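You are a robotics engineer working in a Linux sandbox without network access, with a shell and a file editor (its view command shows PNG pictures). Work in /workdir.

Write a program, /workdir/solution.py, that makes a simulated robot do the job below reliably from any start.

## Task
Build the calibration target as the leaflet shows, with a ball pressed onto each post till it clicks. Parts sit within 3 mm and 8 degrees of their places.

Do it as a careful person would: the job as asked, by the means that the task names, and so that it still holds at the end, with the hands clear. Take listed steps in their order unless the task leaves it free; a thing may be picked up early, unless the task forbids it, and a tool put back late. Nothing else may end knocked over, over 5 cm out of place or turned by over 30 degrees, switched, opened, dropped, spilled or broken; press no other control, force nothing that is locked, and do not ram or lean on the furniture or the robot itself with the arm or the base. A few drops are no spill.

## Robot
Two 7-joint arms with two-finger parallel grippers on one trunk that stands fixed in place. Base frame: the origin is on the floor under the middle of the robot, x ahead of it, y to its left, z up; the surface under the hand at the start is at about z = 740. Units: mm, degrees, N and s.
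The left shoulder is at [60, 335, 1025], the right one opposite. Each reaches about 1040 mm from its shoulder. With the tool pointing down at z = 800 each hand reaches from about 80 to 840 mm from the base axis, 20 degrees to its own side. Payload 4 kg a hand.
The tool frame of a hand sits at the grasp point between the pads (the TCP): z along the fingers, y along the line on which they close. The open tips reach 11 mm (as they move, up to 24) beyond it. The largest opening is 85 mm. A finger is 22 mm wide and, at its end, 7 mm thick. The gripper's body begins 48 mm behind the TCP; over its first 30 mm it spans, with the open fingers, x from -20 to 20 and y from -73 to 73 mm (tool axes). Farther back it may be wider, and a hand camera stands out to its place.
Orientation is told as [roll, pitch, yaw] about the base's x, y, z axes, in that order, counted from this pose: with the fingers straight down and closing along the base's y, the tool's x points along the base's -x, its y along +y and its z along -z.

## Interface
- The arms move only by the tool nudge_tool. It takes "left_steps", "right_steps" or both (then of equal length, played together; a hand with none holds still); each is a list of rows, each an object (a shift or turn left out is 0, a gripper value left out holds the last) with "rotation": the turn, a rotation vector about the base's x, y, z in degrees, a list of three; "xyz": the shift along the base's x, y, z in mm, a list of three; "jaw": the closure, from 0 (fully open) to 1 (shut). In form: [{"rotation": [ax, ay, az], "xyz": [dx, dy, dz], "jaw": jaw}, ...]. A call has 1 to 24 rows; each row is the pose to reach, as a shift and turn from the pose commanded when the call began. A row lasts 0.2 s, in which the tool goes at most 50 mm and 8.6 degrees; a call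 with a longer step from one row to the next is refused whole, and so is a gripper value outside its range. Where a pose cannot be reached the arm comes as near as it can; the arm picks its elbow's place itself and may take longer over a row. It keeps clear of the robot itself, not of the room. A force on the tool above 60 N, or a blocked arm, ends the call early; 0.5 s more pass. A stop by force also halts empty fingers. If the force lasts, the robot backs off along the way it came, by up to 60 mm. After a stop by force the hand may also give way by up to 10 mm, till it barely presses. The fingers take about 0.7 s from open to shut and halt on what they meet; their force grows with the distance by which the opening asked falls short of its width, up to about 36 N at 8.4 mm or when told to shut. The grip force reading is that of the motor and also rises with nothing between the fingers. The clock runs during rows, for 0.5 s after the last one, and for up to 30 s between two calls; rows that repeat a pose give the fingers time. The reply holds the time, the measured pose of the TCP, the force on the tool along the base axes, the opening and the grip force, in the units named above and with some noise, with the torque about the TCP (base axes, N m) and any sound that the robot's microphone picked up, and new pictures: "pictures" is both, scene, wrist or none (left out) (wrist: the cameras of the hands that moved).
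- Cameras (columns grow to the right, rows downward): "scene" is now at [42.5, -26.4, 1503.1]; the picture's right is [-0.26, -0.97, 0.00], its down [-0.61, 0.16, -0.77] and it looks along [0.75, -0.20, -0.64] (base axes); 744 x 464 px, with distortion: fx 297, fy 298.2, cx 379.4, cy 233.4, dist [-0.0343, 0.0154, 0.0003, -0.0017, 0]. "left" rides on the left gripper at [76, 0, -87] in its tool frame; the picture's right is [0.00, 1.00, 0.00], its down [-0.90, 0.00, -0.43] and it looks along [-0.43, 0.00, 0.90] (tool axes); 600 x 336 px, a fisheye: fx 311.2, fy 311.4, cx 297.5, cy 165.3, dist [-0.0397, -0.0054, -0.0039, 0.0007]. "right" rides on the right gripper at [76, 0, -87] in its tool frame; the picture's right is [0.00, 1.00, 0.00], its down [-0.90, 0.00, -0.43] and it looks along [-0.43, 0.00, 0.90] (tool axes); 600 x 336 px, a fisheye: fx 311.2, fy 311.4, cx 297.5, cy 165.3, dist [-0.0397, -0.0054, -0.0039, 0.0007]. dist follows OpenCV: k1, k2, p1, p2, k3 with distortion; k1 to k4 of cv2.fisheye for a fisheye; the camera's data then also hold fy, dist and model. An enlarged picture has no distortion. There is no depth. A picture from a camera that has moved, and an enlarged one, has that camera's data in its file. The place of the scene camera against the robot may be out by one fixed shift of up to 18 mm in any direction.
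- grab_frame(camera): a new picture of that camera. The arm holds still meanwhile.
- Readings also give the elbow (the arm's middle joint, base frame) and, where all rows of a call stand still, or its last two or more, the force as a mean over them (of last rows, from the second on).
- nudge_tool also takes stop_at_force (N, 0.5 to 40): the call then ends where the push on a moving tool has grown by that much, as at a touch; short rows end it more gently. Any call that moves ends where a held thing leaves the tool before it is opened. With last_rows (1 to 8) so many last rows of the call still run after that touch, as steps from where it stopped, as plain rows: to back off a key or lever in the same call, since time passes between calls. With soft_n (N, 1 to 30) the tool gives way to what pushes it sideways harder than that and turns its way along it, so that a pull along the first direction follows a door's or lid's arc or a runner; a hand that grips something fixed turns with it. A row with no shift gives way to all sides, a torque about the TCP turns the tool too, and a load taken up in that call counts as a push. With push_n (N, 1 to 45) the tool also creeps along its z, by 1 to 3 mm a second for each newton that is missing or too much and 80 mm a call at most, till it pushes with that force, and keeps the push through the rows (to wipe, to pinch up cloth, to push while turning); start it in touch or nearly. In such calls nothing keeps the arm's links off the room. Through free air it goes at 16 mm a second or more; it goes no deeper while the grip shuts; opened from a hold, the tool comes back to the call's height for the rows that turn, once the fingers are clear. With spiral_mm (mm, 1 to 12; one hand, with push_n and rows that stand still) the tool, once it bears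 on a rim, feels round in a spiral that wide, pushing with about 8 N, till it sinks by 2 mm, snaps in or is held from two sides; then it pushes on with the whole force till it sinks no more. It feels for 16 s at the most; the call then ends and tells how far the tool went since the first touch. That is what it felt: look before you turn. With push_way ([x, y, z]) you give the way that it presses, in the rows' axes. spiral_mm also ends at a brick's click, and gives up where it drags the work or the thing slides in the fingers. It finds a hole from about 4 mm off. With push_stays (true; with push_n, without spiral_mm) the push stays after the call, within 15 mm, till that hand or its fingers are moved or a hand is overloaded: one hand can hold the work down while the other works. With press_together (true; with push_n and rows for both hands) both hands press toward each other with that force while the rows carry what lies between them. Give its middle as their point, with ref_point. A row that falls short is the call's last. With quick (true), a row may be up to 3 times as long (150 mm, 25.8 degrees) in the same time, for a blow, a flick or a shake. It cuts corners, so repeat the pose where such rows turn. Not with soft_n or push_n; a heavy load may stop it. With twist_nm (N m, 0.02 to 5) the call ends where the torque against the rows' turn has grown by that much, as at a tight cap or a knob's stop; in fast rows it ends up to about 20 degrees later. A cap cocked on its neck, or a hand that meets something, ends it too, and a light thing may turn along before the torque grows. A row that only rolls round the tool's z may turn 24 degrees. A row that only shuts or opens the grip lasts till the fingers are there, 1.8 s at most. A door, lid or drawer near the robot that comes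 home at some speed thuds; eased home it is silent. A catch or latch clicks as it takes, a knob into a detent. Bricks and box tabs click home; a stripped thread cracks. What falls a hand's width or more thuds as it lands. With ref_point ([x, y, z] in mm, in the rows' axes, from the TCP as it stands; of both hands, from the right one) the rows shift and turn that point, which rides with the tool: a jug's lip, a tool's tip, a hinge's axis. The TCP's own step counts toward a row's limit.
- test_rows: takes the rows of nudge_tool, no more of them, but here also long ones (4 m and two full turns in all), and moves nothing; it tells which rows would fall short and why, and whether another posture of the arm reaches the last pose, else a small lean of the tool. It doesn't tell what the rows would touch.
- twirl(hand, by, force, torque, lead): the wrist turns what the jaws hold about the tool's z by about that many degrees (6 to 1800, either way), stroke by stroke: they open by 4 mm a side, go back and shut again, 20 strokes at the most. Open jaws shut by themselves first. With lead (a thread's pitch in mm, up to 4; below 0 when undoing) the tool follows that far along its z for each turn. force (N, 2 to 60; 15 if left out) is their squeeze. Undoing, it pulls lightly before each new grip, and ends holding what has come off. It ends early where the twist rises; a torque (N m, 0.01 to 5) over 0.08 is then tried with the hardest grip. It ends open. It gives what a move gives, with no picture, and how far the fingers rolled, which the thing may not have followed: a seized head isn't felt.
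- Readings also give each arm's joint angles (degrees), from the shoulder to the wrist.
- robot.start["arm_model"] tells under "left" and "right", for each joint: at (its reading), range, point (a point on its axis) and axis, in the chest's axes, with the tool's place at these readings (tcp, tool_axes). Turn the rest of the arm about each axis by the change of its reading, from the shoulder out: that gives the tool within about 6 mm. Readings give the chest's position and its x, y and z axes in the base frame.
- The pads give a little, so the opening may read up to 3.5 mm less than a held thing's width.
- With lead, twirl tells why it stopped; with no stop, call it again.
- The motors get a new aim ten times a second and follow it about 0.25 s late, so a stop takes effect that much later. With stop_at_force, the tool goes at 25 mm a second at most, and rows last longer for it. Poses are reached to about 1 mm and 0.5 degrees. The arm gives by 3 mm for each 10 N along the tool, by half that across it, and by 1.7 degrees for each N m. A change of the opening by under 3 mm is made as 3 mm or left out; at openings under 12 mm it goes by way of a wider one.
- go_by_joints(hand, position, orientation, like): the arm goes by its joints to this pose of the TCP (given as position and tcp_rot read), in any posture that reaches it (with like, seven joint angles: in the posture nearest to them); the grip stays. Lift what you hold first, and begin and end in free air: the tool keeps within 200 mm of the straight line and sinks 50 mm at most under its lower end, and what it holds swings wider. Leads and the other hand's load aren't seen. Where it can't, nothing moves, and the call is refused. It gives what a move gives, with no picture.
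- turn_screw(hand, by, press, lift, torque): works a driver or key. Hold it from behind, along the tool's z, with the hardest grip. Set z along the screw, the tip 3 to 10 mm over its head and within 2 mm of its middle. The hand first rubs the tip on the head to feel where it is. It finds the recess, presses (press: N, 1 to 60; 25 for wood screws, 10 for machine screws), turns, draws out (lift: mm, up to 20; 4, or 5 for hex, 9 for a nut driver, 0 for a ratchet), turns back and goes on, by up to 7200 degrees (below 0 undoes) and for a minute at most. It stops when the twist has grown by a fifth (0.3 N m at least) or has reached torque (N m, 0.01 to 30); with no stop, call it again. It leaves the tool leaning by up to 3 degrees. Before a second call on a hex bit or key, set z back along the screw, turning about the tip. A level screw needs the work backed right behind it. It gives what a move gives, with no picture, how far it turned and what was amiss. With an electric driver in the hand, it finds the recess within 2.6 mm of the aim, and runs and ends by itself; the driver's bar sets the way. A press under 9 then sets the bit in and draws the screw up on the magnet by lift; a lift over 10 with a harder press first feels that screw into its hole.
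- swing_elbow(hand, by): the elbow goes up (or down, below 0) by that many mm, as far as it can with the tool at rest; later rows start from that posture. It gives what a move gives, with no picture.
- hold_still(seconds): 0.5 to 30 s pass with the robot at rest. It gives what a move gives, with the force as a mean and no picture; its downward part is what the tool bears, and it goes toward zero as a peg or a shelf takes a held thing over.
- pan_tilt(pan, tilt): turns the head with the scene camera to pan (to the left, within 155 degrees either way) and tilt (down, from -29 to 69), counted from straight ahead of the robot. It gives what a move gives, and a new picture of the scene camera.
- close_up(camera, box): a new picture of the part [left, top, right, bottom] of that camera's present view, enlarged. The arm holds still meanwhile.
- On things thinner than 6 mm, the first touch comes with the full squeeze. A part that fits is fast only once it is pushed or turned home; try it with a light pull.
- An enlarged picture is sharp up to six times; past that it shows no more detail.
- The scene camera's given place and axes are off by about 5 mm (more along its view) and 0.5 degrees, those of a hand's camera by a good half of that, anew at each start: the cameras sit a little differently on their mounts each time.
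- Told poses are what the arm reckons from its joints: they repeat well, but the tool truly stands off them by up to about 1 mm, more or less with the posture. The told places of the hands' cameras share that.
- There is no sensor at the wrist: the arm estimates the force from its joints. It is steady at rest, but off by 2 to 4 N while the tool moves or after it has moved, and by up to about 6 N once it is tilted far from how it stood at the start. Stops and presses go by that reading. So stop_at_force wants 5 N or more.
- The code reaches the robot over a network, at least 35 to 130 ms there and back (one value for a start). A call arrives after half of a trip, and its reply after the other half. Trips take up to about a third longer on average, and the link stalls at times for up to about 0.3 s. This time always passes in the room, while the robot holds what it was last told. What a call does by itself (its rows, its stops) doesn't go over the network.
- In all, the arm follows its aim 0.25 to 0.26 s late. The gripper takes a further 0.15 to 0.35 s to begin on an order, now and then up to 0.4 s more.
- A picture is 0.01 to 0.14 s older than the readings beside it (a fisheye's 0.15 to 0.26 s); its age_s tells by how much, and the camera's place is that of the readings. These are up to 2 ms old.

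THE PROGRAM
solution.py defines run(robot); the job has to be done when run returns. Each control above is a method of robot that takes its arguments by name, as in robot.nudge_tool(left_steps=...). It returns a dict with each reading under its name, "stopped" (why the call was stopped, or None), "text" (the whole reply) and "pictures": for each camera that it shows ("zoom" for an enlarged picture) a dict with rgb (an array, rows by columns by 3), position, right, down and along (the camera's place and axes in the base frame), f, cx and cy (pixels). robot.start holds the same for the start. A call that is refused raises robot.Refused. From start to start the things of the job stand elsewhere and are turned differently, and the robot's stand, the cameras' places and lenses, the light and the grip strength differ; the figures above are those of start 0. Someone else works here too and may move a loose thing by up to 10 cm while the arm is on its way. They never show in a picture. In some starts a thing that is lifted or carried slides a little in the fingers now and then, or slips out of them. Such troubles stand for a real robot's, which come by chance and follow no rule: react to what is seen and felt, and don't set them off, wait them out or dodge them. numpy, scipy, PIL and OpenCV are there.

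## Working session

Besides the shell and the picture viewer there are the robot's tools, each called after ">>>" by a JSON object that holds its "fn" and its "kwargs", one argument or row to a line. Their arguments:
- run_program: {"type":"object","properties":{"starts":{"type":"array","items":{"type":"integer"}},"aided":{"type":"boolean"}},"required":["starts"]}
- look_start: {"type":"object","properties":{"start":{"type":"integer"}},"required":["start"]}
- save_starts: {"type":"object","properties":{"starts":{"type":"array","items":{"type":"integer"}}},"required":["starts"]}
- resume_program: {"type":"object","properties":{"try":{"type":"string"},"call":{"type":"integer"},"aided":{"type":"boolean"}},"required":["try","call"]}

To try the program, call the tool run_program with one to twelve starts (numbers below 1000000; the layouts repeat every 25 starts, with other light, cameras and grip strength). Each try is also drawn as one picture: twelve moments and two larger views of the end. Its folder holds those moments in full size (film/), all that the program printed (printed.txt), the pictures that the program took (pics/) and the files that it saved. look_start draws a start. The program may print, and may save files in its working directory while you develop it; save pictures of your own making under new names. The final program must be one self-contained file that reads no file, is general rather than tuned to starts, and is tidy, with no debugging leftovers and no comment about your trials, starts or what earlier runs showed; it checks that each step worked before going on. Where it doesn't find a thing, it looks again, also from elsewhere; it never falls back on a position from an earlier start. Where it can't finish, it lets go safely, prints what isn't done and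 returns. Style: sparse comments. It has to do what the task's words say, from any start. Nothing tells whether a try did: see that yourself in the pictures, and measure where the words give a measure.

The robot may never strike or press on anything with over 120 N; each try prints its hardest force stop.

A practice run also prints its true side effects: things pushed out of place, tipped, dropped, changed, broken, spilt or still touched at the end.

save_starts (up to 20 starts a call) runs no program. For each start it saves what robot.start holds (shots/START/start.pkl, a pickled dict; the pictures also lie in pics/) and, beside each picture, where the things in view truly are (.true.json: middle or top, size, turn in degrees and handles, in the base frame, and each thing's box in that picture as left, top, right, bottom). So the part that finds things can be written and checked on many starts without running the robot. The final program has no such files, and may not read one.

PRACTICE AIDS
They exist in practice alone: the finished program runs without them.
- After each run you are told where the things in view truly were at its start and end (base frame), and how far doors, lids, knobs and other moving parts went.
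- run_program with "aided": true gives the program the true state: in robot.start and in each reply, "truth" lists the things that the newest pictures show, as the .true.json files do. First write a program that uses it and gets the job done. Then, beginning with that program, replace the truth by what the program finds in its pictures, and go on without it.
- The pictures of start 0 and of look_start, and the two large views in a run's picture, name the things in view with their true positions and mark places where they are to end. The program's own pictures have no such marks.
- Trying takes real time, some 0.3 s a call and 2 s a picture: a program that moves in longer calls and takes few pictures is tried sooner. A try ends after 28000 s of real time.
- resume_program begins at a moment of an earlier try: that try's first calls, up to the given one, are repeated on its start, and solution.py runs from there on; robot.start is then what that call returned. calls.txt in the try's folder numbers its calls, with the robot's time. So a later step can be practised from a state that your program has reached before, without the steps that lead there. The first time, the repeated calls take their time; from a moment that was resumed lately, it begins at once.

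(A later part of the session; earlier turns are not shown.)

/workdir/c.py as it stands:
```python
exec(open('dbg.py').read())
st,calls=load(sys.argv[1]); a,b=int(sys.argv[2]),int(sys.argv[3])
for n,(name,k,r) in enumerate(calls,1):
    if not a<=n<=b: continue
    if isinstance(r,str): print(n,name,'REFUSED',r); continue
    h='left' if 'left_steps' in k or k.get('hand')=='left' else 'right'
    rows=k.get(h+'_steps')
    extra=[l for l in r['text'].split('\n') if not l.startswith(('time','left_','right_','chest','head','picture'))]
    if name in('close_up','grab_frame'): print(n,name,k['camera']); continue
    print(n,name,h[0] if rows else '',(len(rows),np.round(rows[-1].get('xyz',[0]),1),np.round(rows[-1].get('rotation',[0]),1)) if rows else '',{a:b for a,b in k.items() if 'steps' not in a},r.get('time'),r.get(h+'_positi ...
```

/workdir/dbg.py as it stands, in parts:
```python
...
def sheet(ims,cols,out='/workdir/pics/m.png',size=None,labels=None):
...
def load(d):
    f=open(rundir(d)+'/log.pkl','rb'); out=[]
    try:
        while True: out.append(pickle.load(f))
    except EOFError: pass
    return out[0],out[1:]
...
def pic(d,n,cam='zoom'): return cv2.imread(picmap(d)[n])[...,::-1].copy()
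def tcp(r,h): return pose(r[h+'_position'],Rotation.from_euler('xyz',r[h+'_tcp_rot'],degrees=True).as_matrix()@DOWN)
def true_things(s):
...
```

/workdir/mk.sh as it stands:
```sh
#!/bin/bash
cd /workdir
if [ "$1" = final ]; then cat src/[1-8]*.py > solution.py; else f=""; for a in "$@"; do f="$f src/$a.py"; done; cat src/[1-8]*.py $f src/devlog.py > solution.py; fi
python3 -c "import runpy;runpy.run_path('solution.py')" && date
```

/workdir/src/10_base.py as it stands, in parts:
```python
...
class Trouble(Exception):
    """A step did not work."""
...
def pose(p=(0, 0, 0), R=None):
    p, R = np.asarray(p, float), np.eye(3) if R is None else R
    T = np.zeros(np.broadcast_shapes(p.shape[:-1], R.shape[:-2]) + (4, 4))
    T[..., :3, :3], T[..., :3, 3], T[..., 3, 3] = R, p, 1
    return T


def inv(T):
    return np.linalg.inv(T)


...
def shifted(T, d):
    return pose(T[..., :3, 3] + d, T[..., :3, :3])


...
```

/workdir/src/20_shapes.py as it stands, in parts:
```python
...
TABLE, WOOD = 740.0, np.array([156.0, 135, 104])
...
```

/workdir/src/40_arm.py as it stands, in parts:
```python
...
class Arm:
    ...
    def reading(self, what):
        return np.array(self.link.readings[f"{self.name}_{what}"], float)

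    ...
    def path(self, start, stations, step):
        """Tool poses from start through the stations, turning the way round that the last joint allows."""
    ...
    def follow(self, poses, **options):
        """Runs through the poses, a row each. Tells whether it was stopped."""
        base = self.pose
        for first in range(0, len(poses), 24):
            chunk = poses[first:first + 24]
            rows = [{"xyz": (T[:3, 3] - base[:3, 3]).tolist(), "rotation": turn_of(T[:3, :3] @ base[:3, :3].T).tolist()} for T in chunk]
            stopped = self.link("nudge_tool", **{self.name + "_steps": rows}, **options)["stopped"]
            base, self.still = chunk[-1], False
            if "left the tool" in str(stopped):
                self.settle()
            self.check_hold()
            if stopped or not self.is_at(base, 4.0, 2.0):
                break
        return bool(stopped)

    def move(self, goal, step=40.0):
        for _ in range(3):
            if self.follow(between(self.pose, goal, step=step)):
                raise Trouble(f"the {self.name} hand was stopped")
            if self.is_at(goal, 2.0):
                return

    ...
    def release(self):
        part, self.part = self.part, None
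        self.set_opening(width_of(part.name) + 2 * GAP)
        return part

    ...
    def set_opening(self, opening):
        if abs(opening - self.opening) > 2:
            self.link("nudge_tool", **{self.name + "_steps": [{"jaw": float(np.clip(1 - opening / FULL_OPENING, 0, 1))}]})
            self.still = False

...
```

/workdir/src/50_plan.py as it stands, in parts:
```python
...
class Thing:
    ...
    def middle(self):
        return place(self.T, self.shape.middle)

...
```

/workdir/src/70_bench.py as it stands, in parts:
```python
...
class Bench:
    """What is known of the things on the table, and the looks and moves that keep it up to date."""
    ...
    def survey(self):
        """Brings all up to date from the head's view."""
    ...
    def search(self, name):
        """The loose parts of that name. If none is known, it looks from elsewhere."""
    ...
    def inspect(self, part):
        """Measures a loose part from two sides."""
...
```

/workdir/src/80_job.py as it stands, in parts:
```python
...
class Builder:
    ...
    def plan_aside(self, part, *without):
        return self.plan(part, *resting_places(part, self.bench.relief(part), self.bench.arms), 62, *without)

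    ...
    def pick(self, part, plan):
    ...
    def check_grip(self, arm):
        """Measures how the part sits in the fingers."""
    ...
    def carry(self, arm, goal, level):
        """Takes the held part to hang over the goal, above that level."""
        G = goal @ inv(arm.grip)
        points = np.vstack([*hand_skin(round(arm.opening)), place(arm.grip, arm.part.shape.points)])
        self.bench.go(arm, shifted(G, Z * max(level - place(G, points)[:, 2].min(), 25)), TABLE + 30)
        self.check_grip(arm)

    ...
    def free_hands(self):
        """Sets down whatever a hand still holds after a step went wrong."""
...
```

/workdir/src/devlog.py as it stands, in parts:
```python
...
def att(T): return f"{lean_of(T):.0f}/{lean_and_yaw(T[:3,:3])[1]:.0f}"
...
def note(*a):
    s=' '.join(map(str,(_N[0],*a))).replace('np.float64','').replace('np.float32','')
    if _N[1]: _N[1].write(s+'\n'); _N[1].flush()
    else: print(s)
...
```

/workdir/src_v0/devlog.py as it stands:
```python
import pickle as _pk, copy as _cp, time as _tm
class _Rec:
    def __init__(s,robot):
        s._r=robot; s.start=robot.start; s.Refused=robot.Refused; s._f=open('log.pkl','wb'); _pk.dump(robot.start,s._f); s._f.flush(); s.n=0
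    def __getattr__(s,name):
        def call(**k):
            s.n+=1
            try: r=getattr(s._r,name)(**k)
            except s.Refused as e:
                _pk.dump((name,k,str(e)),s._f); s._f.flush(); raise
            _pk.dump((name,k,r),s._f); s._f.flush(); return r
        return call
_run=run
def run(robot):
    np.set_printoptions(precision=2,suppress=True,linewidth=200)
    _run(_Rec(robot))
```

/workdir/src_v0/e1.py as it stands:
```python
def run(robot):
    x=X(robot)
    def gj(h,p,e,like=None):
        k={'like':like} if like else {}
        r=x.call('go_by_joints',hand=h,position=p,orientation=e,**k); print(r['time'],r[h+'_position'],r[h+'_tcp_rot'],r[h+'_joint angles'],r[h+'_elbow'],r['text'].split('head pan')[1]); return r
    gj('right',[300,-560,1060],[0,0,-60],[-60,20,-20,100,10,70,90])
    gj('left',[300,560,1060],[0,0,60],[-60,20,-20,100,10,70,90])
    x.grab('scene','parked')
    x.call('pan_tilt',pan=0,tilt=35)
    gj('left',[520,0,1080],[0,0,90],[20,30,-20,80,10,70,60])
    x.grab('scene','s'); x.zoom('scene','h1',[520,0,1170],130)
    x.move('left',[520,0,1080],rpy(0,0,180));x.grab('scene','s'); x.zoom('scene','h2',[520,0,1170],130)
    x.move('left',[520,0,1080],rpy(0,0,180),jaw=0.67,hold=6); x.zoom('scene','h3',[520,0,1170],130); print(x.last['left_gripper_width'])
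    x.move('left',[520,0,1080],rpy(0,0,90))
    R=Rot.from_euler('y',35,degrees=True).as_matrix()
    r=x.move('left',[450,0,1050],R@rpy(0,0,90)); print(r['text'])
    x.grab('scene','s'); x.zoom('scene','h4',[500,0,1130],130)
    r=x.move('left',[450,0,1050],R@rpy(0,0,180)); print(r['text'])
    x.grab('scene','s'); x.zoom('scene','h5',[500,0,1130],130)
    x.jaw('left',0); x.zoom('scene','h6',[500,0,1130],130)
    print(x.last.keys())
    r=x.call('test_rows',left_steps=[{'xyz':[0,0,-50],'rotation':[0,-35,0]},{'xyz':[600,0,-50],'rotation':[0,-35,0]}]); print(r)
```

```bash
cd /workdir && cat > slips.py <<'E'
exec(open('dbg.py').read())
import re
for d in sorted(sum([glob.glob('runs/'+g) for g in sys.argv[1:]],[])):
    d=os.path.basename(d)
    st,calls=load(d)
    notes=open(f'runs/{d}/notes.txt').read().split('\n')
    shuts=[int(l.split()[0]) for l in notes if ' shut ' in l]
    picks=[l.split() for l in notes if ' pick ' in l]
    print(d,'picks',len(shuts))
    for n,(nm,k,r) in enumerate(calls,1):
        if not isinstance(r,str) and 'left the tool' in r['text']:
            s=max(x for x in shuts if x<=n); p=[x for x in picks if int(x[0])<=n][-1]
            h=p[3]; r0=calls[s-1][2]
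            rows=k.get(h+'_steps',[])
            print('   ',n,p[2],h,'hold',p[8],'pick#',shuts.index(s),'calls after shut',n-s,'dt',round(r['time']-r0['time'],1),'from',r0[h+'_position'],'at',r[h+'_position'],re.search(r'stopped in row \d+',r['text']).group(0),'/',len(rows),'w',r[h+'_gripper_width'],'gf',r0[h+'_gripper_force'],r.get('heard'))
E
python3 slips.py '012*' '013*'
```

```text
012_start0 picks 1
    55 tile right hold 6.8 pick# 0 calls after shut 1 dt 1.2 from [679.2, -369.7, 779.7] at [678.6, -369.2, 798.9] stopped in row 2 / 2 w 29.6 gf 35.3 None
    56 tile right hold 6.8 pick# 0 calls after shut 2 dt 1.8 from [679.2, -369.7, 779.7] at [678.8, -369.7, 803.2] stopped in row 1 / 7 w 0.0 gf 35.3 None
012_start1 picks 5
012_start10 picks 11
012_start13 picks 10
    161 green left hold 4.3 pick# 2 calls after shut 2 dt 2.7 from [649.9, 563.5, 767.7] at [644.3, 550.0, 848.8] stopped in row 5 / 24 w 0.0 gf 42.0 None
    303 green left hold 3.2 pick# 6 calls after shut 2 dt 2.6 from [423.6, -0.5, 769.2] at [427.2, 2.3, 804.7] stopped in row 5 / 24 w 0.0 gf 41.6 None
    457 green left hold 3.5 pick# 9 calls after shut 6 dt 6.5 from [443.0, 0.6, 770.0] at [444.6, 1.8, 784.2] stopped in row 4 / 4 w 0.0 gf 42.1 None
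012_start19 picks 4
    199 yellow left hold 9.0 pick# 3 calls after shut 5 dt 10.3 from [928.2, 297.6, 783.6] at [442.1, 310.1, 832.9] stopped in row 1 / 5 w 0.0 gf 37.7 None
012_start2 picks 12
013_start0 picks 11
    245 red left hold 11.0 pick# 4 calls after shut 7 dt 10.6 from [622.0, 315.8, 790.8] at [603.1, 105.9, 855.4] stopped in row 6 / 9 w 0.0 gf 35.9 None
013_start1 picks 12
013_start13 picks 13
    66 tile right hold 6.1 pick# 0 calls after shut 2 dt 3.8 from [609.8, -218.8, 780.9] at [612.6, -141.2, 804.7] stopped in row 8 / 24 w 25.2 gf 41.4 None
    628 ball right hold 7.0 pick# 12 calls after shut 2 dt 5.0 from [794.9, -171.0, 768.6] at [669.2, -174.7, 805.0] stopped in row 18 / 24 w 0.0 gf 41.6 None
013_start15 picks 11
013_start17 picks 26
    282 red left hold 11.0 pick# 5 calls after shut 3 dt 9.4 from [609.2, 421.2, 790.6] at [604.5, 254.5, 870.5] stopped in row 13 / 24 w 0.0 gf 33.5 None
    488 ball right hold 7.0 pick# 10 calls after shut 2 dt 4.5 from [662.5, -319.5, 768.7] at [615.7, -49.8, 866.5] stopped in row 16 / 20 w 0.0 gf 34.1 None
    1027 ball left hold 7.0 pick# 18 calls after shut 2 dt 3.4 from [441.1, 32.4, 768.9] at [473.7, 32.1, 854.8] stopped in row 10 / 24 w 0.0 gf 33.8 None
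    1297 ball left hold 7.0 pick# 22 calls after shut 2 dt 3.8 from [440.7, 30.7, 769.0] at [484.1, 32.1, 856.6] stopped in row 12 / 24 w 0.0 gf 33.0 None
013_start19 picks 12
    56 tile right hold 6.1 pick# 0 calls after shut 2 dt 3.1 from [619.6, -394.8, 780.4] at [628.9, -273.7, 804.2] stopped in row 8 / 22 w 13.3 gf 36.4 None
013_start22 picks 1
013_start9 picks 2
```

```bash
cd /workdir && grep -v " go \|stays\|seated\|spot \(red\|ball\|yellow\|green\)" runs/013_start22/notes.txt | awk '$1>70 && $1<110' | cut -c1-220; grep -v " go \|stays\|seated\|spot \(red\|ball\|yellow\)" runs/013_start9/notes.txt | awk '$1>125 && $1<160' | cut -c1-220;  grep -v " go \|stays\|seated\|plate\|left \[" runs/013_start17/notes.txt | awk '$1>330 && $1<560' | cut -c1-200
```

```text
71    left [ 0.7  0.4 -0.1] [-2.1 -2.6 10.8] []
71    left [ 0.7  0.4 -0.1] [-2.1 -2.6 10.8] []
73 grip tile 0.96 [ 0. -0. -0.][ 0. -0.  0.] 0.96 [ 0.  -0.   0.1][0.  0.2 0. ]
73    left [ 0.6  0.4 -0. ] [-2.1 -2.5 11. ] []
79 verify 0.97 [-0.2  0.3  0. ] yaw 0.1 tilt 0.0
85 spot blue [(0.58, [762.0, 350.0, 759.0], 87)]
85 ==== blue 1
91 inspect blue left 0.09 [718.8 321.7 778.8] yaw -95.1 tilt 105.8 was [721.2 330.4 756.8] yaw -52.1 tilt 87.2
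91 TROUBLE the blue part is not where it seemed
97 spot blue [(0.58, [762.0, 350.0, 759.0], 87)]
97 ==== blue 2
103 inspect blue left 0.1 [718.8 322.1 776.4] yaw -100.2 tilt 108.2 was [721.3 330.3 756.8] yaw -52.2 tilt 87.2
103 TROUBLE the blue part is not where it seemed
109 spot blue [(0.58, [762.0, 350.0, 759.0], 87)]
109 ==== blue 3
130 verify 0.76 [-0.3  0.1  0. ] yaw 0.0 tilt 0.2
136 spot green [(0.43, [787.0, 300.0, 758.0], 59)]
136 ==== green 1
142 inspect green left 0.68 [789.3 268.3 746.5] yaw -11.3 tilt 90.3 was [800.9 272.2 738.6] yaw 152.8 tilt 58.6
142 TROUBLE the green part cannot be gripped where it lies
148 spot green [(0.49, [798.0, 305.0, 747.0], 90)]
148 ==== green 2
154 inspect green left 0.68 [789.5 268.4 746.5] yaw -11.2 tilt 90.2 was [791.5 268.7 747.3] yaw -11.0 tilt 90.4
154 TROUBLE the green part cannot be gripped where it lies
336 inspect red left 0.76 [434.1 219.7 748.1] yaw 167.6 tilt 93.5 was [433.7 217.1 751.3] yaw -12.3 tilt 92.7
336 pick red left 7.7 63/78 30/-165 hold 3.3 goal [440. 240. 740.] yaw -75.0 tilt 0.0
339 follow red 0.77 260 [ 0.6 -0.3  0. ] 0.0
344 follow red 0.69 262 [ 0.1  0.  -0. ] 0.0
348 shut 14.1 33.7 [0.6 0.4 0.7]
353 grip red 0.89 [0.2 0.  0. ][ 0.  -0.2 -0.5] 0.92 [ 0.2  0.  -0.1][ 0.  -0.9 -0.5]
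357 grip red 0.91 [-0.  0.  0.][ 0.  -0.1 -0. ] 0.92 [ 0.   0.  -0.1][ 0.  -0.6  0. ]
359 set down [ 0.6 -0.8 -0.4] [-0.9  0.7  7.4]
369 spot red [(0.63, [441.0, 238.0, 761.0], 0)]
369 spot ball [(0.67, [534.0, 174.0, 752.0], 0), (0.58, [664.0, -315.0, 752.0], 0), (0.52, [792.0, -103.0, 752.0], 0), (0.47, [658.0, 223.0, 752.0], 0), (0.14, [583.0, 55.0, 761.0], 0)]
369 ==== red 4
375 inspect red left 0.81 [440.2 239.8 739. ] yaw -75.6 tilt 0.0 was [441.2 238.  740. ] yaw -74.3 tilt 0.1
375 pick red left 1.1 0/-151 0/-165 hold 11.0 goal [601.2 161.6 749.3] yaw -89.9 tilt 0.0
378 follow red 0.85 287 [ 0.4 -0.1 -0. ] -0.1
383 follow red 0.81 277 [ 0.2 -0.2 -0.1] 0.1
387 shut 14.1 33.5 [-0.1 -0.2  1.5]
391 grip red 0.81 [ 0.1 -0.   0. ][-0.  -0.   0.4] 0.82 [-0.3 -0.   0.6][-0.1  0.2  0.5]
396 grip red 0.78 [ 0. -0.  0.][-0. -0.  0.] 0.78 [-0.3 -0.   0.5][-0.   0.2 -0. ]
402 grip red 0.7 [ 0. -0.  0.][-0.   0.   0.1] 0.73 [-0.5 -0.   0.4][-0.  -0.6 -0.5]
408 verify 0.85 [ 0.7 -0.2  0. ] yaw -0.4 tilt 0.8
414 spot ball [(0.64, [533.0, 173.0, 752.0], 0), (0.59, [664.0, -315.0, 752.0], 0), (0.53, [792.0, -103.0, 752.0], 0), (0.46, [658.0, 223.0, 752.0], 0), (0.15, [583.0, 55.0, 761.0], 0)]
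414 ==== red ball 1
420 hole 0.0 0.0 [532.95 174.72 751.6 ]
420 inspect ball left 0.93 [532.9 174.7 751.6] yaw 0.0 tilt 0.0 was [533.1 173.  752. ] yaw -0.0 tilt 0.0
420 pick ball left 1.0 0/-104 0/-149 hold 7.0 goal [601.8 162.1 795.8] yaw -45.0 tilt 0.0
424 follow ball 0.9 90 [-0.1 -0.9 -0. ] 0.0
429 follow ball 0.85 90 [ 0.  -0.2 -0. ] -0.0
433 shut 27.5 34.3 [ 0.9 -0.2  0. ]
437 grip ball 0.89 [0. 0. 0.][0. 0. 0.] 0.9 [-0.1  0.   0.3][ 0. -0.  0.]
442 grip ball 0.86 [-0. -0.  0.][-0.  0. -0.] 0.88 [-0.2 -0.   0.3][-0. -0. -0.]
444 post 0.76 174 [ 0.2 -0.1 -0. ]
449 grip ball 0.87 [-0. -0.  0.][-0.  0. -0.] 0.88 [-0.2  0.   0.3][-0. -0. -0.]
455 touch [ 1.8 -0.4  0.4] 0.0
456 press_on 24 [ 4.7 -0.9 -0.8] [-2.5  1.5 24.4] ['snap']
461 verify 0.95 [-0.3 -0.5 -0. ] yaw 0.0 tilt 0.0
467 spot ball [(0.57, [664.0, -315.0, 752.0], 0), (0.52, [792.0, -103.0, 752.0], 0), (0.46, [658.0, 223.0, 752.0], 0), (0.15, [583.0, 55.0, 761.0], 0)]
467 ==== yellow ball 1
474 hole 0.0 0.0 [ 661.36 -317.79  751.92]
474 inspect ball right 0.96 [ 661.4 -317.8  751.9] yaw 0.0 tilt 0.0 was [ 663.6 -315.2  752. ] yaw -0.0 tilt 0.0
474 pick ball right 1.0 0/-104 0/166 hold 7.0 goal [601.9  37.7 812. ] yaw -89.9 tilt 0.0
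477 follow ball 0.98 90 [ 0.7 -1.6 -0. ] 0.0
482 follow ball 0.88 90 [0.6 0.5 0. ] -0.0
486 shut 27.5 34.1 [ 1.  -1.4  0. ]
490 TROUBLE the ball part slipped out of the right hand
498 spot ball [(0.71, [549.0, -99.0, 761.0], 0), (0.54, [792.0, -103.0, 752.0], 0), (0.46, [658.0, 223.0, 752.0], 0), (0.14, [583.0, 55.0, 761.0], 0)]
498 ==== yellow ball 2
504 hole 0.0 0.0 [ 547.56 -100.33  761.85]
504 inspect ball right 0.9 [ 547.6 -100.3  761.8] yaw -0.0 tilt 0.0 was [549.  -98.8 761. ] yaw -0.0 tilt 0.0
504 pick ball left 1.0 0/-97 0/173 hold 7.0 goal [601.9  37.7 812. ] yaw -89.9 tilt 0.0
510 follow ball 0.89 90 [-0.1 -0.   0.1] 0.0
515 follow ball 0.86 90 [0.1 0.  0.1] -0.0
519 shut 27.5 34.6 [ 1.  -0.5  1.4]
523 grip ball 0.8 [ 0.1  0.1 -0. ][ 0. -0.  0.] 0.81 [ 0.4  0.1 -0.5][0. 0. 0.]
528 grip ball 0.75 [-0.1  0.1 -0. ][ 0. -0.  0.] 0.77 [ 0.5  0.  -0.6][-0.  0. -0.]
530 post 0.68 192 [ 0.4 -0.  -0. ]
540 grip ball 0.77 [ 0.1  0.  -0. ][-0. -0. -0.] 0.8 [ 0.4 -0.  -0.4][0. 0. 0.]
542 post 0.7 199 [ 0.1  0.3 -0. ]
552 grip ball 0.77 [-0.  0. -0.][ 0. -0.  0.] 0.82 [ 0.3 -0.  -0.5][0. 0. 0.]
554 post 0.73 201 [ 0.1  0.2 -0. ]
```

```bash
cd /workdir && grep "spot ball\|hole\|TROUBLE\|pick ball" runs/013_start17/notes.txt | awk '$1>560' | cut -c1-150; python3 c.py 013_start13 626 630 | cut -c1-330;  grep "spot ball\|hole\|pick ball" runs/013_start13/notes.txt | awk '$1>600 && $1<660' | cut -c1-150; grep -B12 -A3 "TROUBLE the fingers" runs/013_start19/notes.txt | grep -v "stays\|seated" | cut -c1-200
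```

```text
579 spot ball [(0.64, [441.0, 20.0, 752.0], 0), (0.52, [792.0, -103.0, 752.0], 0), (0.47, [658.0, 223.0, 752.0], 0), (0.14, [583.0, 55.0, 761.0], 0)]
585 hole 0.0 0.0 [439.13  20.91 752.74]
585 pick ball right 1.0 0/-97 0/-142 hold 7.0 goal [601.3  38.2 811.6] yaw -44.9 tilt 0.0
641 TROUBLE the ball part does not go in
661 spot ball [(0.53, [792.0, -103.0, 752.0], 0), (0.47, [658.0, 223.0, 752.0], 0), (0.58, [441.0, 29.0, 752.0], 0), (0.16, [583.0, 55.0, 761.0], 0)]
667 hole 0.0 0.0 [657.45 224.28 751.36]
667 pick ball left 1.0 0/-97 0/-127 hold 7.0 goal [601.6  37.7 811.8] yaw -30.1 tilt 0.0
714 spot ball [(0.53, [792.0, -103.0, 752.0], 0), (0.59, [441.0, 29.0, 752.0], 0), (0.19, [583.0, 26.0, 761.0], 0)]
720 hole 0.0 0.0 [ 791.24 -103.83  751.74]
720 pick ball right 2.2 23/158 22/-157 hold 6.7 goal [673.5 161.4 827.8] yaw 45.0 tilt 0.0
766 spot ball [(0.61, [441.0, 29.0, 752.0], 0), (0.19, [583.0, 26.0, 761.0], 0)]
772 hole 0.0 0.0 [440.45  30.76 752.41]
772 pick ball left 1.1 8/-119 7/16 hold 7.0 goal [673.6  38.2 844.2] yaw 135.1 tilt 0.0
828 TROUBLE the ball part does not go in
847 spot ball [(0.65, [443.0, 29.0, 752.0], 0), (0.13, [583.0, 55.0, 761.0], 0)]
853 hole 0.0 0.0 [441.38  29.4  752.15]
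853 pick ball left 1.1 8/53 7/-142 hold 7.0 goal [674.9  38.2 843.9] yaw 165.0 tilt 0.0
907 TROUBLE the ball part does not go in
927 spot ball [(0.66, [443.0, 30.0, 752.0], 0), (0.19, [583.0, 27.0, 761.0], 0)]
933 hole 0.0 0.0 [441.7   31.59 752.7 ]
933 pick ball left 1.1 8/-127 7/38 hold 7.0 goal [673.7  37.5 843.6] yaw 165.1 tilt 0.0
988 TROUBLE the ball part does not go in
1007 spot ball [(0.63, [441.0, 29.0, 752.0], 0), (0.13, [527.0, -111.0, 761.0], 0)]
1013 hole 0.0 0.0 [440.12  29.75 752.42]
1013 pick ball left 1.1 8/53 7/-142 hold 7.0 goal [674.9  38.4 844. ] yaw 165.1 tilt 0.0
1029 TROUBLE the ball part slipped out of the left hand
1037 spot ball [(0.83, [563.0, 76.0, 752.0], 0), (0.19, [582.0, 54.0, 761.0], 0)]
1043 hole 0.05 76.0 [560.51  76.61 752.88]
1043 pick ball left 1.1 8/-179 7/-149 hold 7.0 goal [674.9  38.4 844. ] yaw 30.1 tilt 0.0
1096 TROUBLE the ball part does not go in
1116 spot ball [(0.18, [583.0, 26.0, 761.0], 0), (0.17, [583.0, 55.0, 761.0], 0)]
1122 hole 0.0 0.0 [440.2   29.19 752.5 ]
1122 pick ball left 1.1 8/-127 7/38 hold 7.0 goal [673.6  37.4 843.4] yaw 165.1 tilt 0.0
1177 TROUBLE the ball part does not go in
1196 spot ball [(0.17, [583.0, 55.0, 761.0], 0), (0.12, [527.0, -111.0, 761.0], 0)]
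1202 hole 0.0 0.0 [440.83  28.87 753.15]
1202 pick ball left 1.1 8/53 7/-142 hold 7.0 goal [674.9  38.4 844. ] yaw 165.1 tilt 0.0
1256 TROUBLE the ball part does not go in
1276 spot ball [(0.14, [583.0, 55.0, 761.0], 0), (0.12, [527.0, -111.0, 761.0], 0)]
1282 hole 0.0 0.0 [440.3   30.86 752.78]
1282 pick ball left 1.1 8/-127 7/38 hold 7.0 goal [674.1  37.4 843.5] yaw 165.2 tilt 0.0
1299 TROUBLE the ball part slipped out of the left hand
1307 spot ball [(0.69, [502.0, 23.0, 752.0], 0), (0.12, [527.0, -111.0, 761.0], 0)]
1313 hole 0.84 128.0 [499.65  23.66 752.98]
1313 pick ball left 10.7 15/-32 13/-107 hold 7.0 goal [440.   30.  754.6] yaw -1.5 tilt 100.0
1349 spot ball [(0.18, [583.0, 26.0, 761.0], 0), (0.13, [527.0, -111.0, 761.0], 0)]
1355 hole 0.68 104.0 [440.33  30.73 752.11]
1355 pick ball left 10.1 68/80 26/65 hold 4.6 goal [440.   30.  753.1] yaw -15.1 tilt 10.0
1386 spot ball [(0.14, [583.0, 55.0, 761.0], 0), (0.12, [548.0, 335.0, 761.0], 0)]
1392 hole 0.0 0.0 [437.66  26.99 751.32]
1392 pick ball left 1.1 8/53 7/-142 hold 7.0 goal [674.1  37.4 843.5] yaw 165.2 tilt 0.0
626 hold_still   {'seconds': 0.5} 974.7 [794.9, -171.0, 768.6] [0.0, 15.4, 178.2] [-0.6, 1.6, 0.3] 27.2 []
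627 nudge_tool r (2, array([ 0.,  0., 20.]), array([-0., -0.,  0.])) {} 975.6 [795.8, -170.7, 788.8] [0.0, 15.4, 178.2] [2.0, 2.8, -2.5] 27.2 ["right joints allow a turn about the tool's z of: [180.0, -210.0]"]
628 nudge_tool r (24, array([-175.7,   -4.1,   18.6]), array([-14.4,  13.4,  96.7])) {} 979.7 [669.2, -174.7, 805.0] [4.9, 0.2, -111.8] [1.6, 2.8, -1.1] 0.0 ["right joints allow a turn about the tool's z of: [260.0, -150.0]", 'stopped in row 18 (right hand): the held thing left the tool; the commanded pose is now the measured on
629 hold_still   {'seconds': 0.5} 980.8 [669.2, -174.6, 805.0] [4.8, 0.2, -111.9] [1.5, 2.9, -0.2] 0.0 ['heard: thud, thud, thud, thud']
630 nudge_tool r (1, array([0]), array([0])) {} 982.2 [669.2, -174.7, 804.9] [4.8, 0.2, -111.9] [1.3, 3.2, -0.6] 43.1 ["right joints allow a turn about the tool's z of: [260.0, -150.0]"]
608 spot ball [(0.58, [802.0, -170.0, 752.0], 0), (0.21, [560.0, 85.0, 761.0], 0)]
614 hole 0.63 132.0 [ 799.49 -170.75  752.72]
614 pick ball right 16.5 15/178 15/13 hold 7.0 goal [ 440.  -180.   754.1] yaw -168.3 tilt 132.0
638 spot ball [(0.19, [560.0, 85.0, 761.0], 0), (0.12, [509.0, 340.0, 761.0], 0)]
643 spot ball [(0.23, [549.0, 47.0, 774.0], 0), (0.2, [564.0, 84.0, 761.0], 0)]
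648 spot ball [(0.19, [549.0, 56.0, 761.0], 0), (0.11, [543.0, -112.0, 752.0], 0)]
652 spot ball [(0.17, [586.0, 112.0, 774.0], 0), (0.15, [625.0, 50.0, 774.0], 0)]
655 spot ball [(0.22, [571.0, 89.0, 774.0], 0), (0.2, [640.0, 39.0, 774.0], 0)]
659 spot ball [(0.2, [610.0, 155.0, 774.0], 0), (0.16, [658.0, 77.0, 774.0], 0)]
390 spot ball [(0.69, [507.0, 51.0, 752.0], 0), (0.68, [543.0, -8.0, 752.0], 0), (0.65, [705.0, -352.0, 761.0], 0), (0.22, [590.0, -58.0, 761.0], 0)]
390 ==== yellow ball 1
392 go left 0 15 True -13.0
395 go left 0 8 True -14.0
396 hole 0.0 0.0 [505.65  50.49 751.32]
396 inspect ball left 0.94 [505.7  50.5 751.3] yaw 0.0 tilt 0.0 was [507.2  51.3 752. ] yaw -0.0 tilt 0.0
396 pick ball left 1.0 0/-22 0/-175 hold 7.0 goal [611.7 -47.8 811.9] yaw -152.9 tilt 0.0
399 go left 0 26 True -51.0
400 follow ball 0.97 90 [ 0.8 -0.2 -0. ] -0.0
405 follow ball 0.26 90 [-0.6 -0.1 -0. ] 0.0
409 shut 0.0 25.2 [2.3 0.4 1.1]
410 TROUBLE the fingers did not close well on the ball part
414 go left 0 18 True -11.0
```

View /workdir/runs/013_start13/film.png

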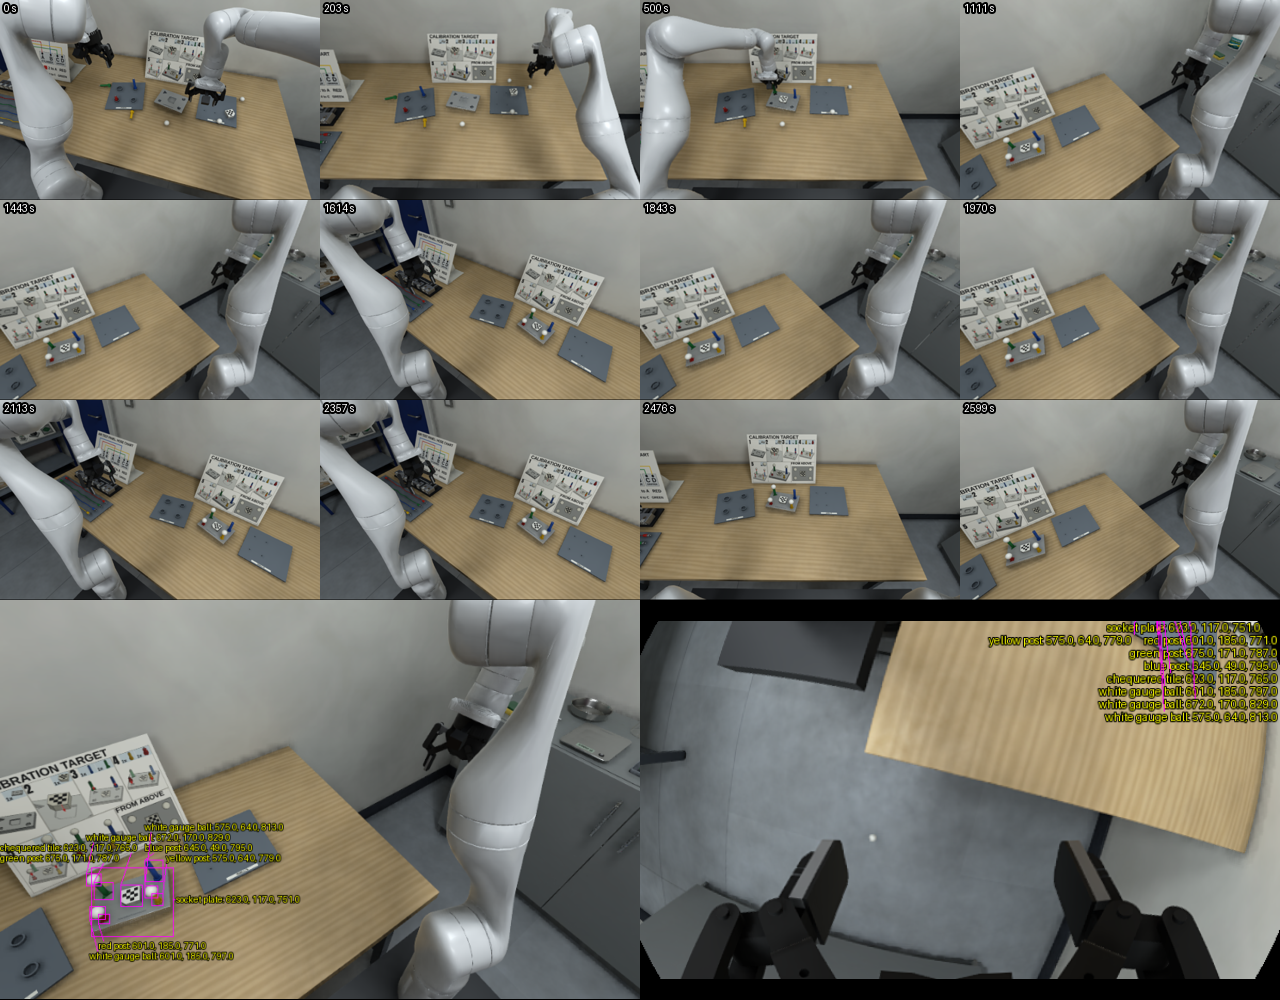

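```bash
cd /workdir && cp solution.py dev_last.py && cat > x1.py <<'E'
exec(open('dbg.py').read())
st,calls=load('013_start13')
rows=[calls[n-1][1] for n in (627,628)]
open('solution.py','w').write(f'''
import numpy as np
CALLS={rows!r}
def run(robot):
    for k in CALLS:
        r=robot.nudge_tool(**k,pictures="both" if len(k["right_steps"])>5 else "none")
        print(r["time"],r["right_position"],r["right_gripper_width"],r["stopped"],r.get("heard"))
    for i in range(6):
        r=robot.grab_frame(camera="scene"); print(r.get("time"),r.get("heard"))
''')
E
python3 x1.py
```

```text
(no output)
```

>>> {"fn": "resume_program", "kwargs": {
  "try": "013_start13",
  "call": 626
}}

```text
start 13: the program ran to its end; ended at 980 s after 8 calls; force stops 0; side effects: bp ball3 on the floor; picture: runs/014_start13/film.png
truly, at the start (base frame, mm): socket plate middle [623.0, 117.0, 751.0], turned -102.0 degrees; red post middle [550.0, 437.0, 770.0], turned -76.0 degrees; yellow post middle [469.0, 313.0, 748.0], turned 102.0 degrees; green post middle [652.0, 570.0, 745.0], turned 17.0 degrees; blue post middle [666.0, 363.0, 794.0], turned -76.0 degrees; chequered tile middle [608.0, -220.0, 758.0], turned 26.0 degrees; white gauge ball middle [468.0, 111.0, 753.0], turned -77.0 degrees; white gauge ball middle [742.0, -296.0, 753.0], turned -5.0 degrees; white gauge ball middle [542.0, -163.0, 762.0], turned 116.0 degrees; white gauge ball middle [800.0, -171.0, 753.0], turned 168.0 degrees; ball board middle [646.0, -151.0, 747.0], turned -92.0 degrees; post board middle [606.0, 400.0, 748.0], turned -76.0 degrees
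truly, at the end (base frame, mm): socket plate middle [623.0, 117.0, 751.0], turned -102.0 degrees; red post middle [601.0, 185.0, 771.0], turned 78.0 degrees; yellow post middle [575.0, 64.0, 779.0], turned -162.0 degrees; green post middle [675.0, 171.0, 787.0], turned 18.0 degrees; blue post middle [645.0, 49.0, 795.0], turned 109.0 degrees; chequered tile middle [623.0, 117.0, 765.0], turned -102.0 degrees; white gauge ball middle [601.0, 185.0, 797.0], turned -168.0 degrees; white gauge ball middle [672.0, 170.0, 829.0], turned 89.0 degrees; white gauge ball middle [575.0, 64.0, 813.0], turned 14.0 degrees; white gauge ball middle [220.0, -1271.0, 100.0], turned 31.0 degrees; ball board middle [646.0, -151.0, 747.0], turned -92.0 degrees; calibration leaflet middle [882.0, 129.0, 873.0], turned -90.0 degrees; green hose plug middle [356.0, 792.0, 756.0], turned 0.0 degrees; red hose plug middle [397.0, 792.0, 756.0], turned 0.0 degrees
975.6 [795.9, -170.7, 789.9] 27.2 None None
979.8 [669.1, -173.9, 805.4] 0.0 stopped in row 18 (right hand): the held thing left the tool; the commanded pose is now the measured one thud
None None
None None
None None
None None
None None
None None
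```

```bash
cd /workdir && ls runs/014_start13/ runs/014_start13/pics runs/014_start13/film; cat runs/014_start13/calls.txt | tail -12 | cut -c1-200; python3 - <<'E'
exec(open('dbg.py').read())
fs=sorted(glob.glob('runs/014_start13/pics/*.png'))
print(fs)
sheet([cv2.imread(f)[...,::-1] for f in fs[-8:-4]],2)
E
```

```text
runs/014_start13/:
calls.txt
film
film.png
pics
printed.txt
solution.py

runs/014_start13/film:
00_0s.png
01_35s.png
02_83s.png
03_169s.png
04_238s.png
05_334s.png
06_472s.png
07_663s.png
08_869s.png
09_980s.png
10_980s.png
11_980s.png

runs/014_start13/pics:
680_right.json
680_right.png
680_scene.json
680_scene.png
681_scene.json
681_scene.png
682_scene.json
682_scene.png
683_scene.json
683_scene.png
684_scene.json
684_scene.png
685_scene.json
685_scene.png
686_scene.json
686_scene.png
623 970.3 s nudge_tool
624 971.7 s nudge_tool
625 973.6 s nudge_tool
626 974.7 s hold_still
627 975.6 s nudge_tool
628 979.8 s nudge_tool
629 979.9 s grab_frame
630 980.0 s grab_frame
631 980.1 s grab_frame
632 980.2 s grab_frame
633 980.3 s grab_frame
634 980.4 s grab_frame
['runs/014_start13/pics/680_right.png', 'runs/014_start13/pics/680_scene.png', 'runs/014_start13/pics/681_scene.png', 'runs/014_start13/pics/682_scene.png', 'runs/014_start13/pics/683_scene.png', 'runs/014_start13/pics/684_scene.png', 'runs/014_start13/pics/685_scene.png', 'runs/014_start13/pics/686_scene.png']
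```

View /workdir/pics/m.png

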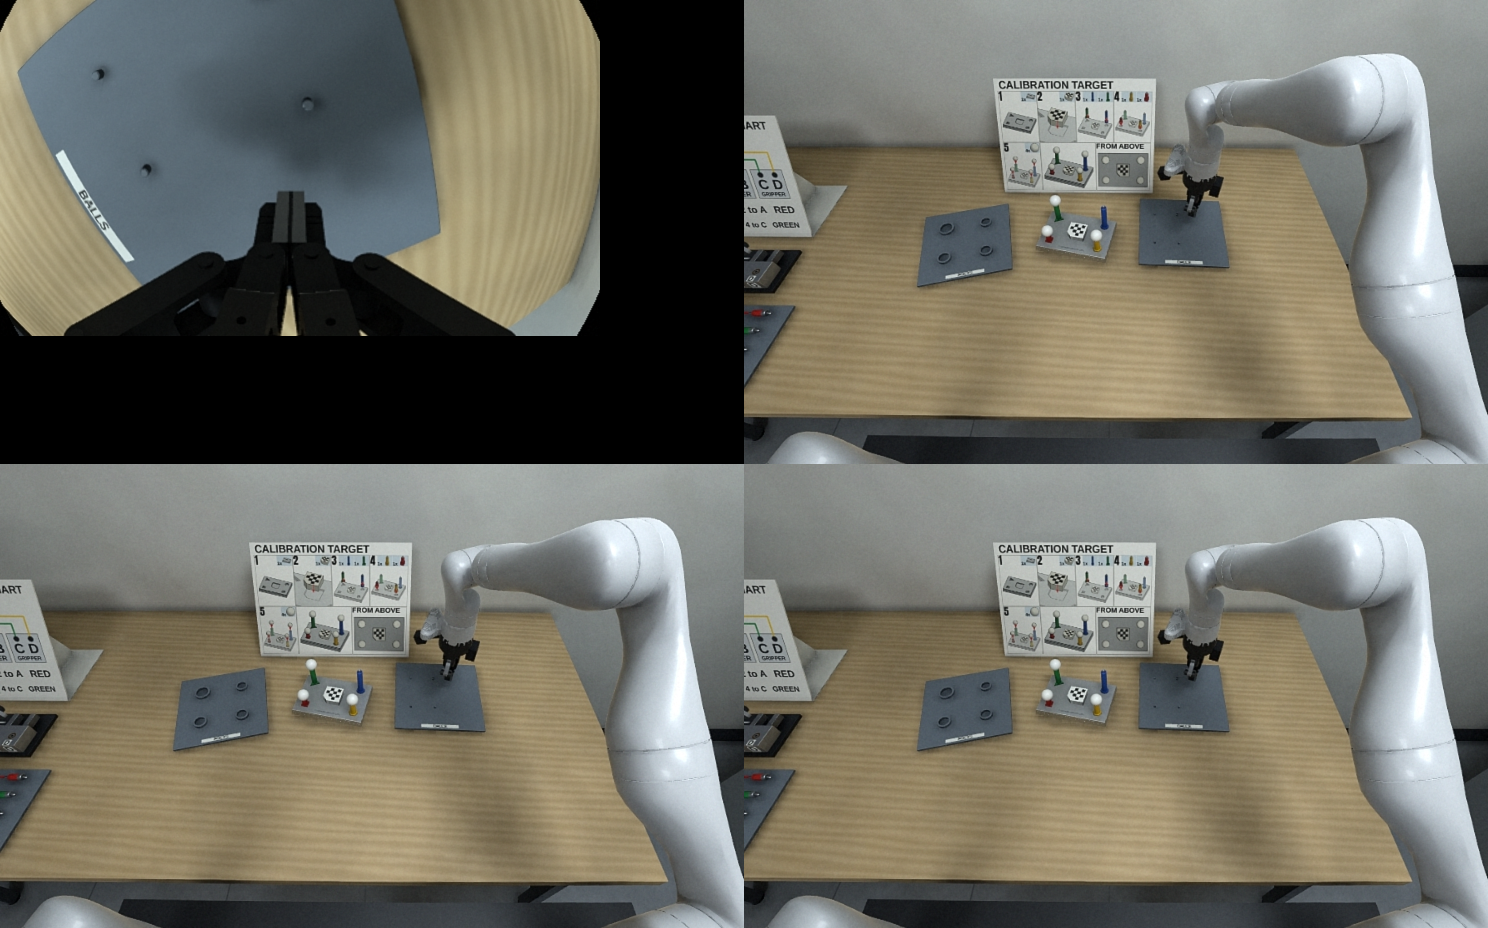

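```bash
cd /workdir && cat > x1.py <<'E'
exec(open('dbg.py').read())
st,calls=load('013_start13')
rows=[calls[n-1][1] for n in (627,628)]
w=float(sys.argv[1])
open('solution.py','w').write(f'''
import numpy as np
CALLS={rows!r}
def run(robot):
    r=robot.nudge_tool(right_steps=[{{"jaw":1-{w}/85}}])
    print(r["time"],r["right_position"],r["right_gripper_width"],r["right_gripper_force"],r["stopped"],r.get("heard"))
    for k in CALLS:
        r=robot.nudge_tool(**k,pictures="both" if len(k["right_steps"])>5 else "none")
        print(r["time"],r["right_position"],r["right_gripper_width"],r["right_gripper_force"],r["stopped"],r.get("heard"))
    for i in range(3):
        r=robot.hold_still(seconds=1)
        print(r["time"],r["right_position"],r["right_gripper_width"],r["right_gripper_force"],r["stopped"],r.get("heard"))
        r=robot.grab_frame(camera="scene")
''')
E
python3 x1.py 26
```

```text
(no output)
```

>>> {"fn": "resume_program", "kwargs": {
  "try": "013_start13",
  "call": 626
}}

```text
start 13: the program ran to its end; ended at 988 s after 9 calls; force stops 0; side effects: bp ball3 is still touched; picture: runs/015_start13/film.png
truly, at the start (base frame, mm): socket plate middle [623.0, 117.0, 751.0], turned -102.0 degrees; red post middle [550.0, 437.0, 770.0], turned -76.0 degrees; yellow post middle [469.0, 313.0, 748.0], turned 102.0 degrees; green post middle [652.0, 570.0, 745.0], turned 17.0 degrees; blue post middle [666.0, 363.0, 794.0], turned -76.0 degrees; chequered tile middle [608.0, -220.0, 758.0], turned 26.0 degrees; white gauge ball middle [468.0, 111.0, 753.0], turned -77.0 degrees; white gauge ball middle [742.0, -296.0, 753.0], turned -5.0 degrees; white gauge ball middle [542.0, -163.0, 762.0], turned 116.0 degrees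; white gauge ball middle [800.0, -171.0, 753.0], turned 168.0 degrees; ball board middle [646.0, -151.0, 747.0], turned -92.0 degrees; post board middle [606.0, 400.0, 748.0], turned -76.0 degrees
truly, at the end (base frame, mm): socket plate middle [623.0, 117.0, 751.0], turned -102.0 degrees; red post middle [601.0, 185.0, 771.0], turned 78.0 degrees; yellow post middle [575.0, 64.0, 779.0], turned -162.0 degrees; green post middle [675.0, 171.0, 787.0], turned 18.0 degrees; blue post middle [645.0, 49.0, 795.0], turned 109.0 degrees; chequered tile middle [623.0, 117.0, 765.0], turned -102.0 degrees; white gauge ball middle [601.0, 185.0, 797.0], turned -168.0 degrees; white gauge ball middle [672.0, 170.0, 829.0], turned 89.0 degrees; white gauge ball middle [575.0, 64.0, 813.0], turned 14.0 degrees; white gauge ball middle [618.0, -175.0, 792.0], turned -95.0 degrees; ball board middle [646.0, -151.0, 747.0], turned -92.0 degrees; green hose plug middle [356.0, 792.0, 756.0], turned 0.0 degrees; red hose plug middle [397.0, 792.0, 756.0], turned 0.0 degrees; calibration leaflet middle [882.0, 129.0, 873.0], turned -90.0 degrees
976.2 [794.9, -170.7, 769.0] 27.2 4.8 None None
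977.2 [795.9, -170.5, 789.8] 27.2 5.3 None None
982.6 [619.5, -175.1, 808.0] 27.2 4.8 None None
984.2 [619.6, -174.9, 807.9] 27.2 5.4 None None
985.9 [619.7, -174.9, 807.9] 27.2 4.1 None None
987.6 [619.7, -174.9, 807.9] 27.2 4.4 None None
```

```bash
cd /workdir && cat > src/e4.py <<'E'


def run(robot):
    bench=Bench(robot); B=Builder(bench); rng=np.random.default_rng(1)
    n=0; t0=_tm.time()
    while n<90 and _tm.time()-t0<1500:
        try:
            B.free_hands(); bench.survey()
            balls=[t for t in bench.loose if t.name=='ball']
            note('BALLS',[t.middle.round().tolist() for t in balls])
            if not balls: return
            part=min(balls,key=lambda t:np.linalg.norm(t.middle-[440,0,750]))
            bench.inspect(part)
            part.T=pose(part.T[:3,3])
            plan=B.plan_aside(part)
            B.pick(part,plan); arm=plan.arm
            B.carry(arm,plan.goal,TABLE+45)
            G=plan.goal@inv(arm.grip)
            while n<90:
                w=(0,26,23)[n%3]; n+=1
                arm.move(shifted(G,Z*1.5),step=20.)
                p=arm.release(); arm.set_opening(w); arm.part=p
                f=float(arm.reading('gripper_force')); t=bench.link.readings['time']
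                if arm.opening<25: arm.part=None; raise Trouble('missed')
                a=np.linspace(0,4*np.pi,45)[1:]
                way=[shifted(G,Z*z) for z in (12,24,36)]+[shifted(G,[-25+25*np.cos(x),70*np.sin(x),36]) for x in a]
                note('CYCLE',n,w,f)
                try:
                    st=arm.follow(np.array(way))
                    if st: raise Trouble('stopped '+str(bench.link.readings['stopped']))
                except Trouble as e:
                    note('SLIP',w,f,arm.pose[:3,3],att(arm.pose),round(bench.link.readings['time']-t,1),e,bench.link.heard); bench.link.heard=''
                    if arm.part: arm.release()
                    raise
                g=arm.grip.copy(); B.check_grip(arm); d=(arm.grip-g)[:3,3]
                if np.linalg.norm(d)>1: note('SLIDE',w,d)
                G=plan.goal@inv(arm.grip)
        except Trouble as e:
            note('TROUBLE',e)
E
./mk.sh e4
```

```text
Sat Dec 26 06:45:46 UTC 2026
```

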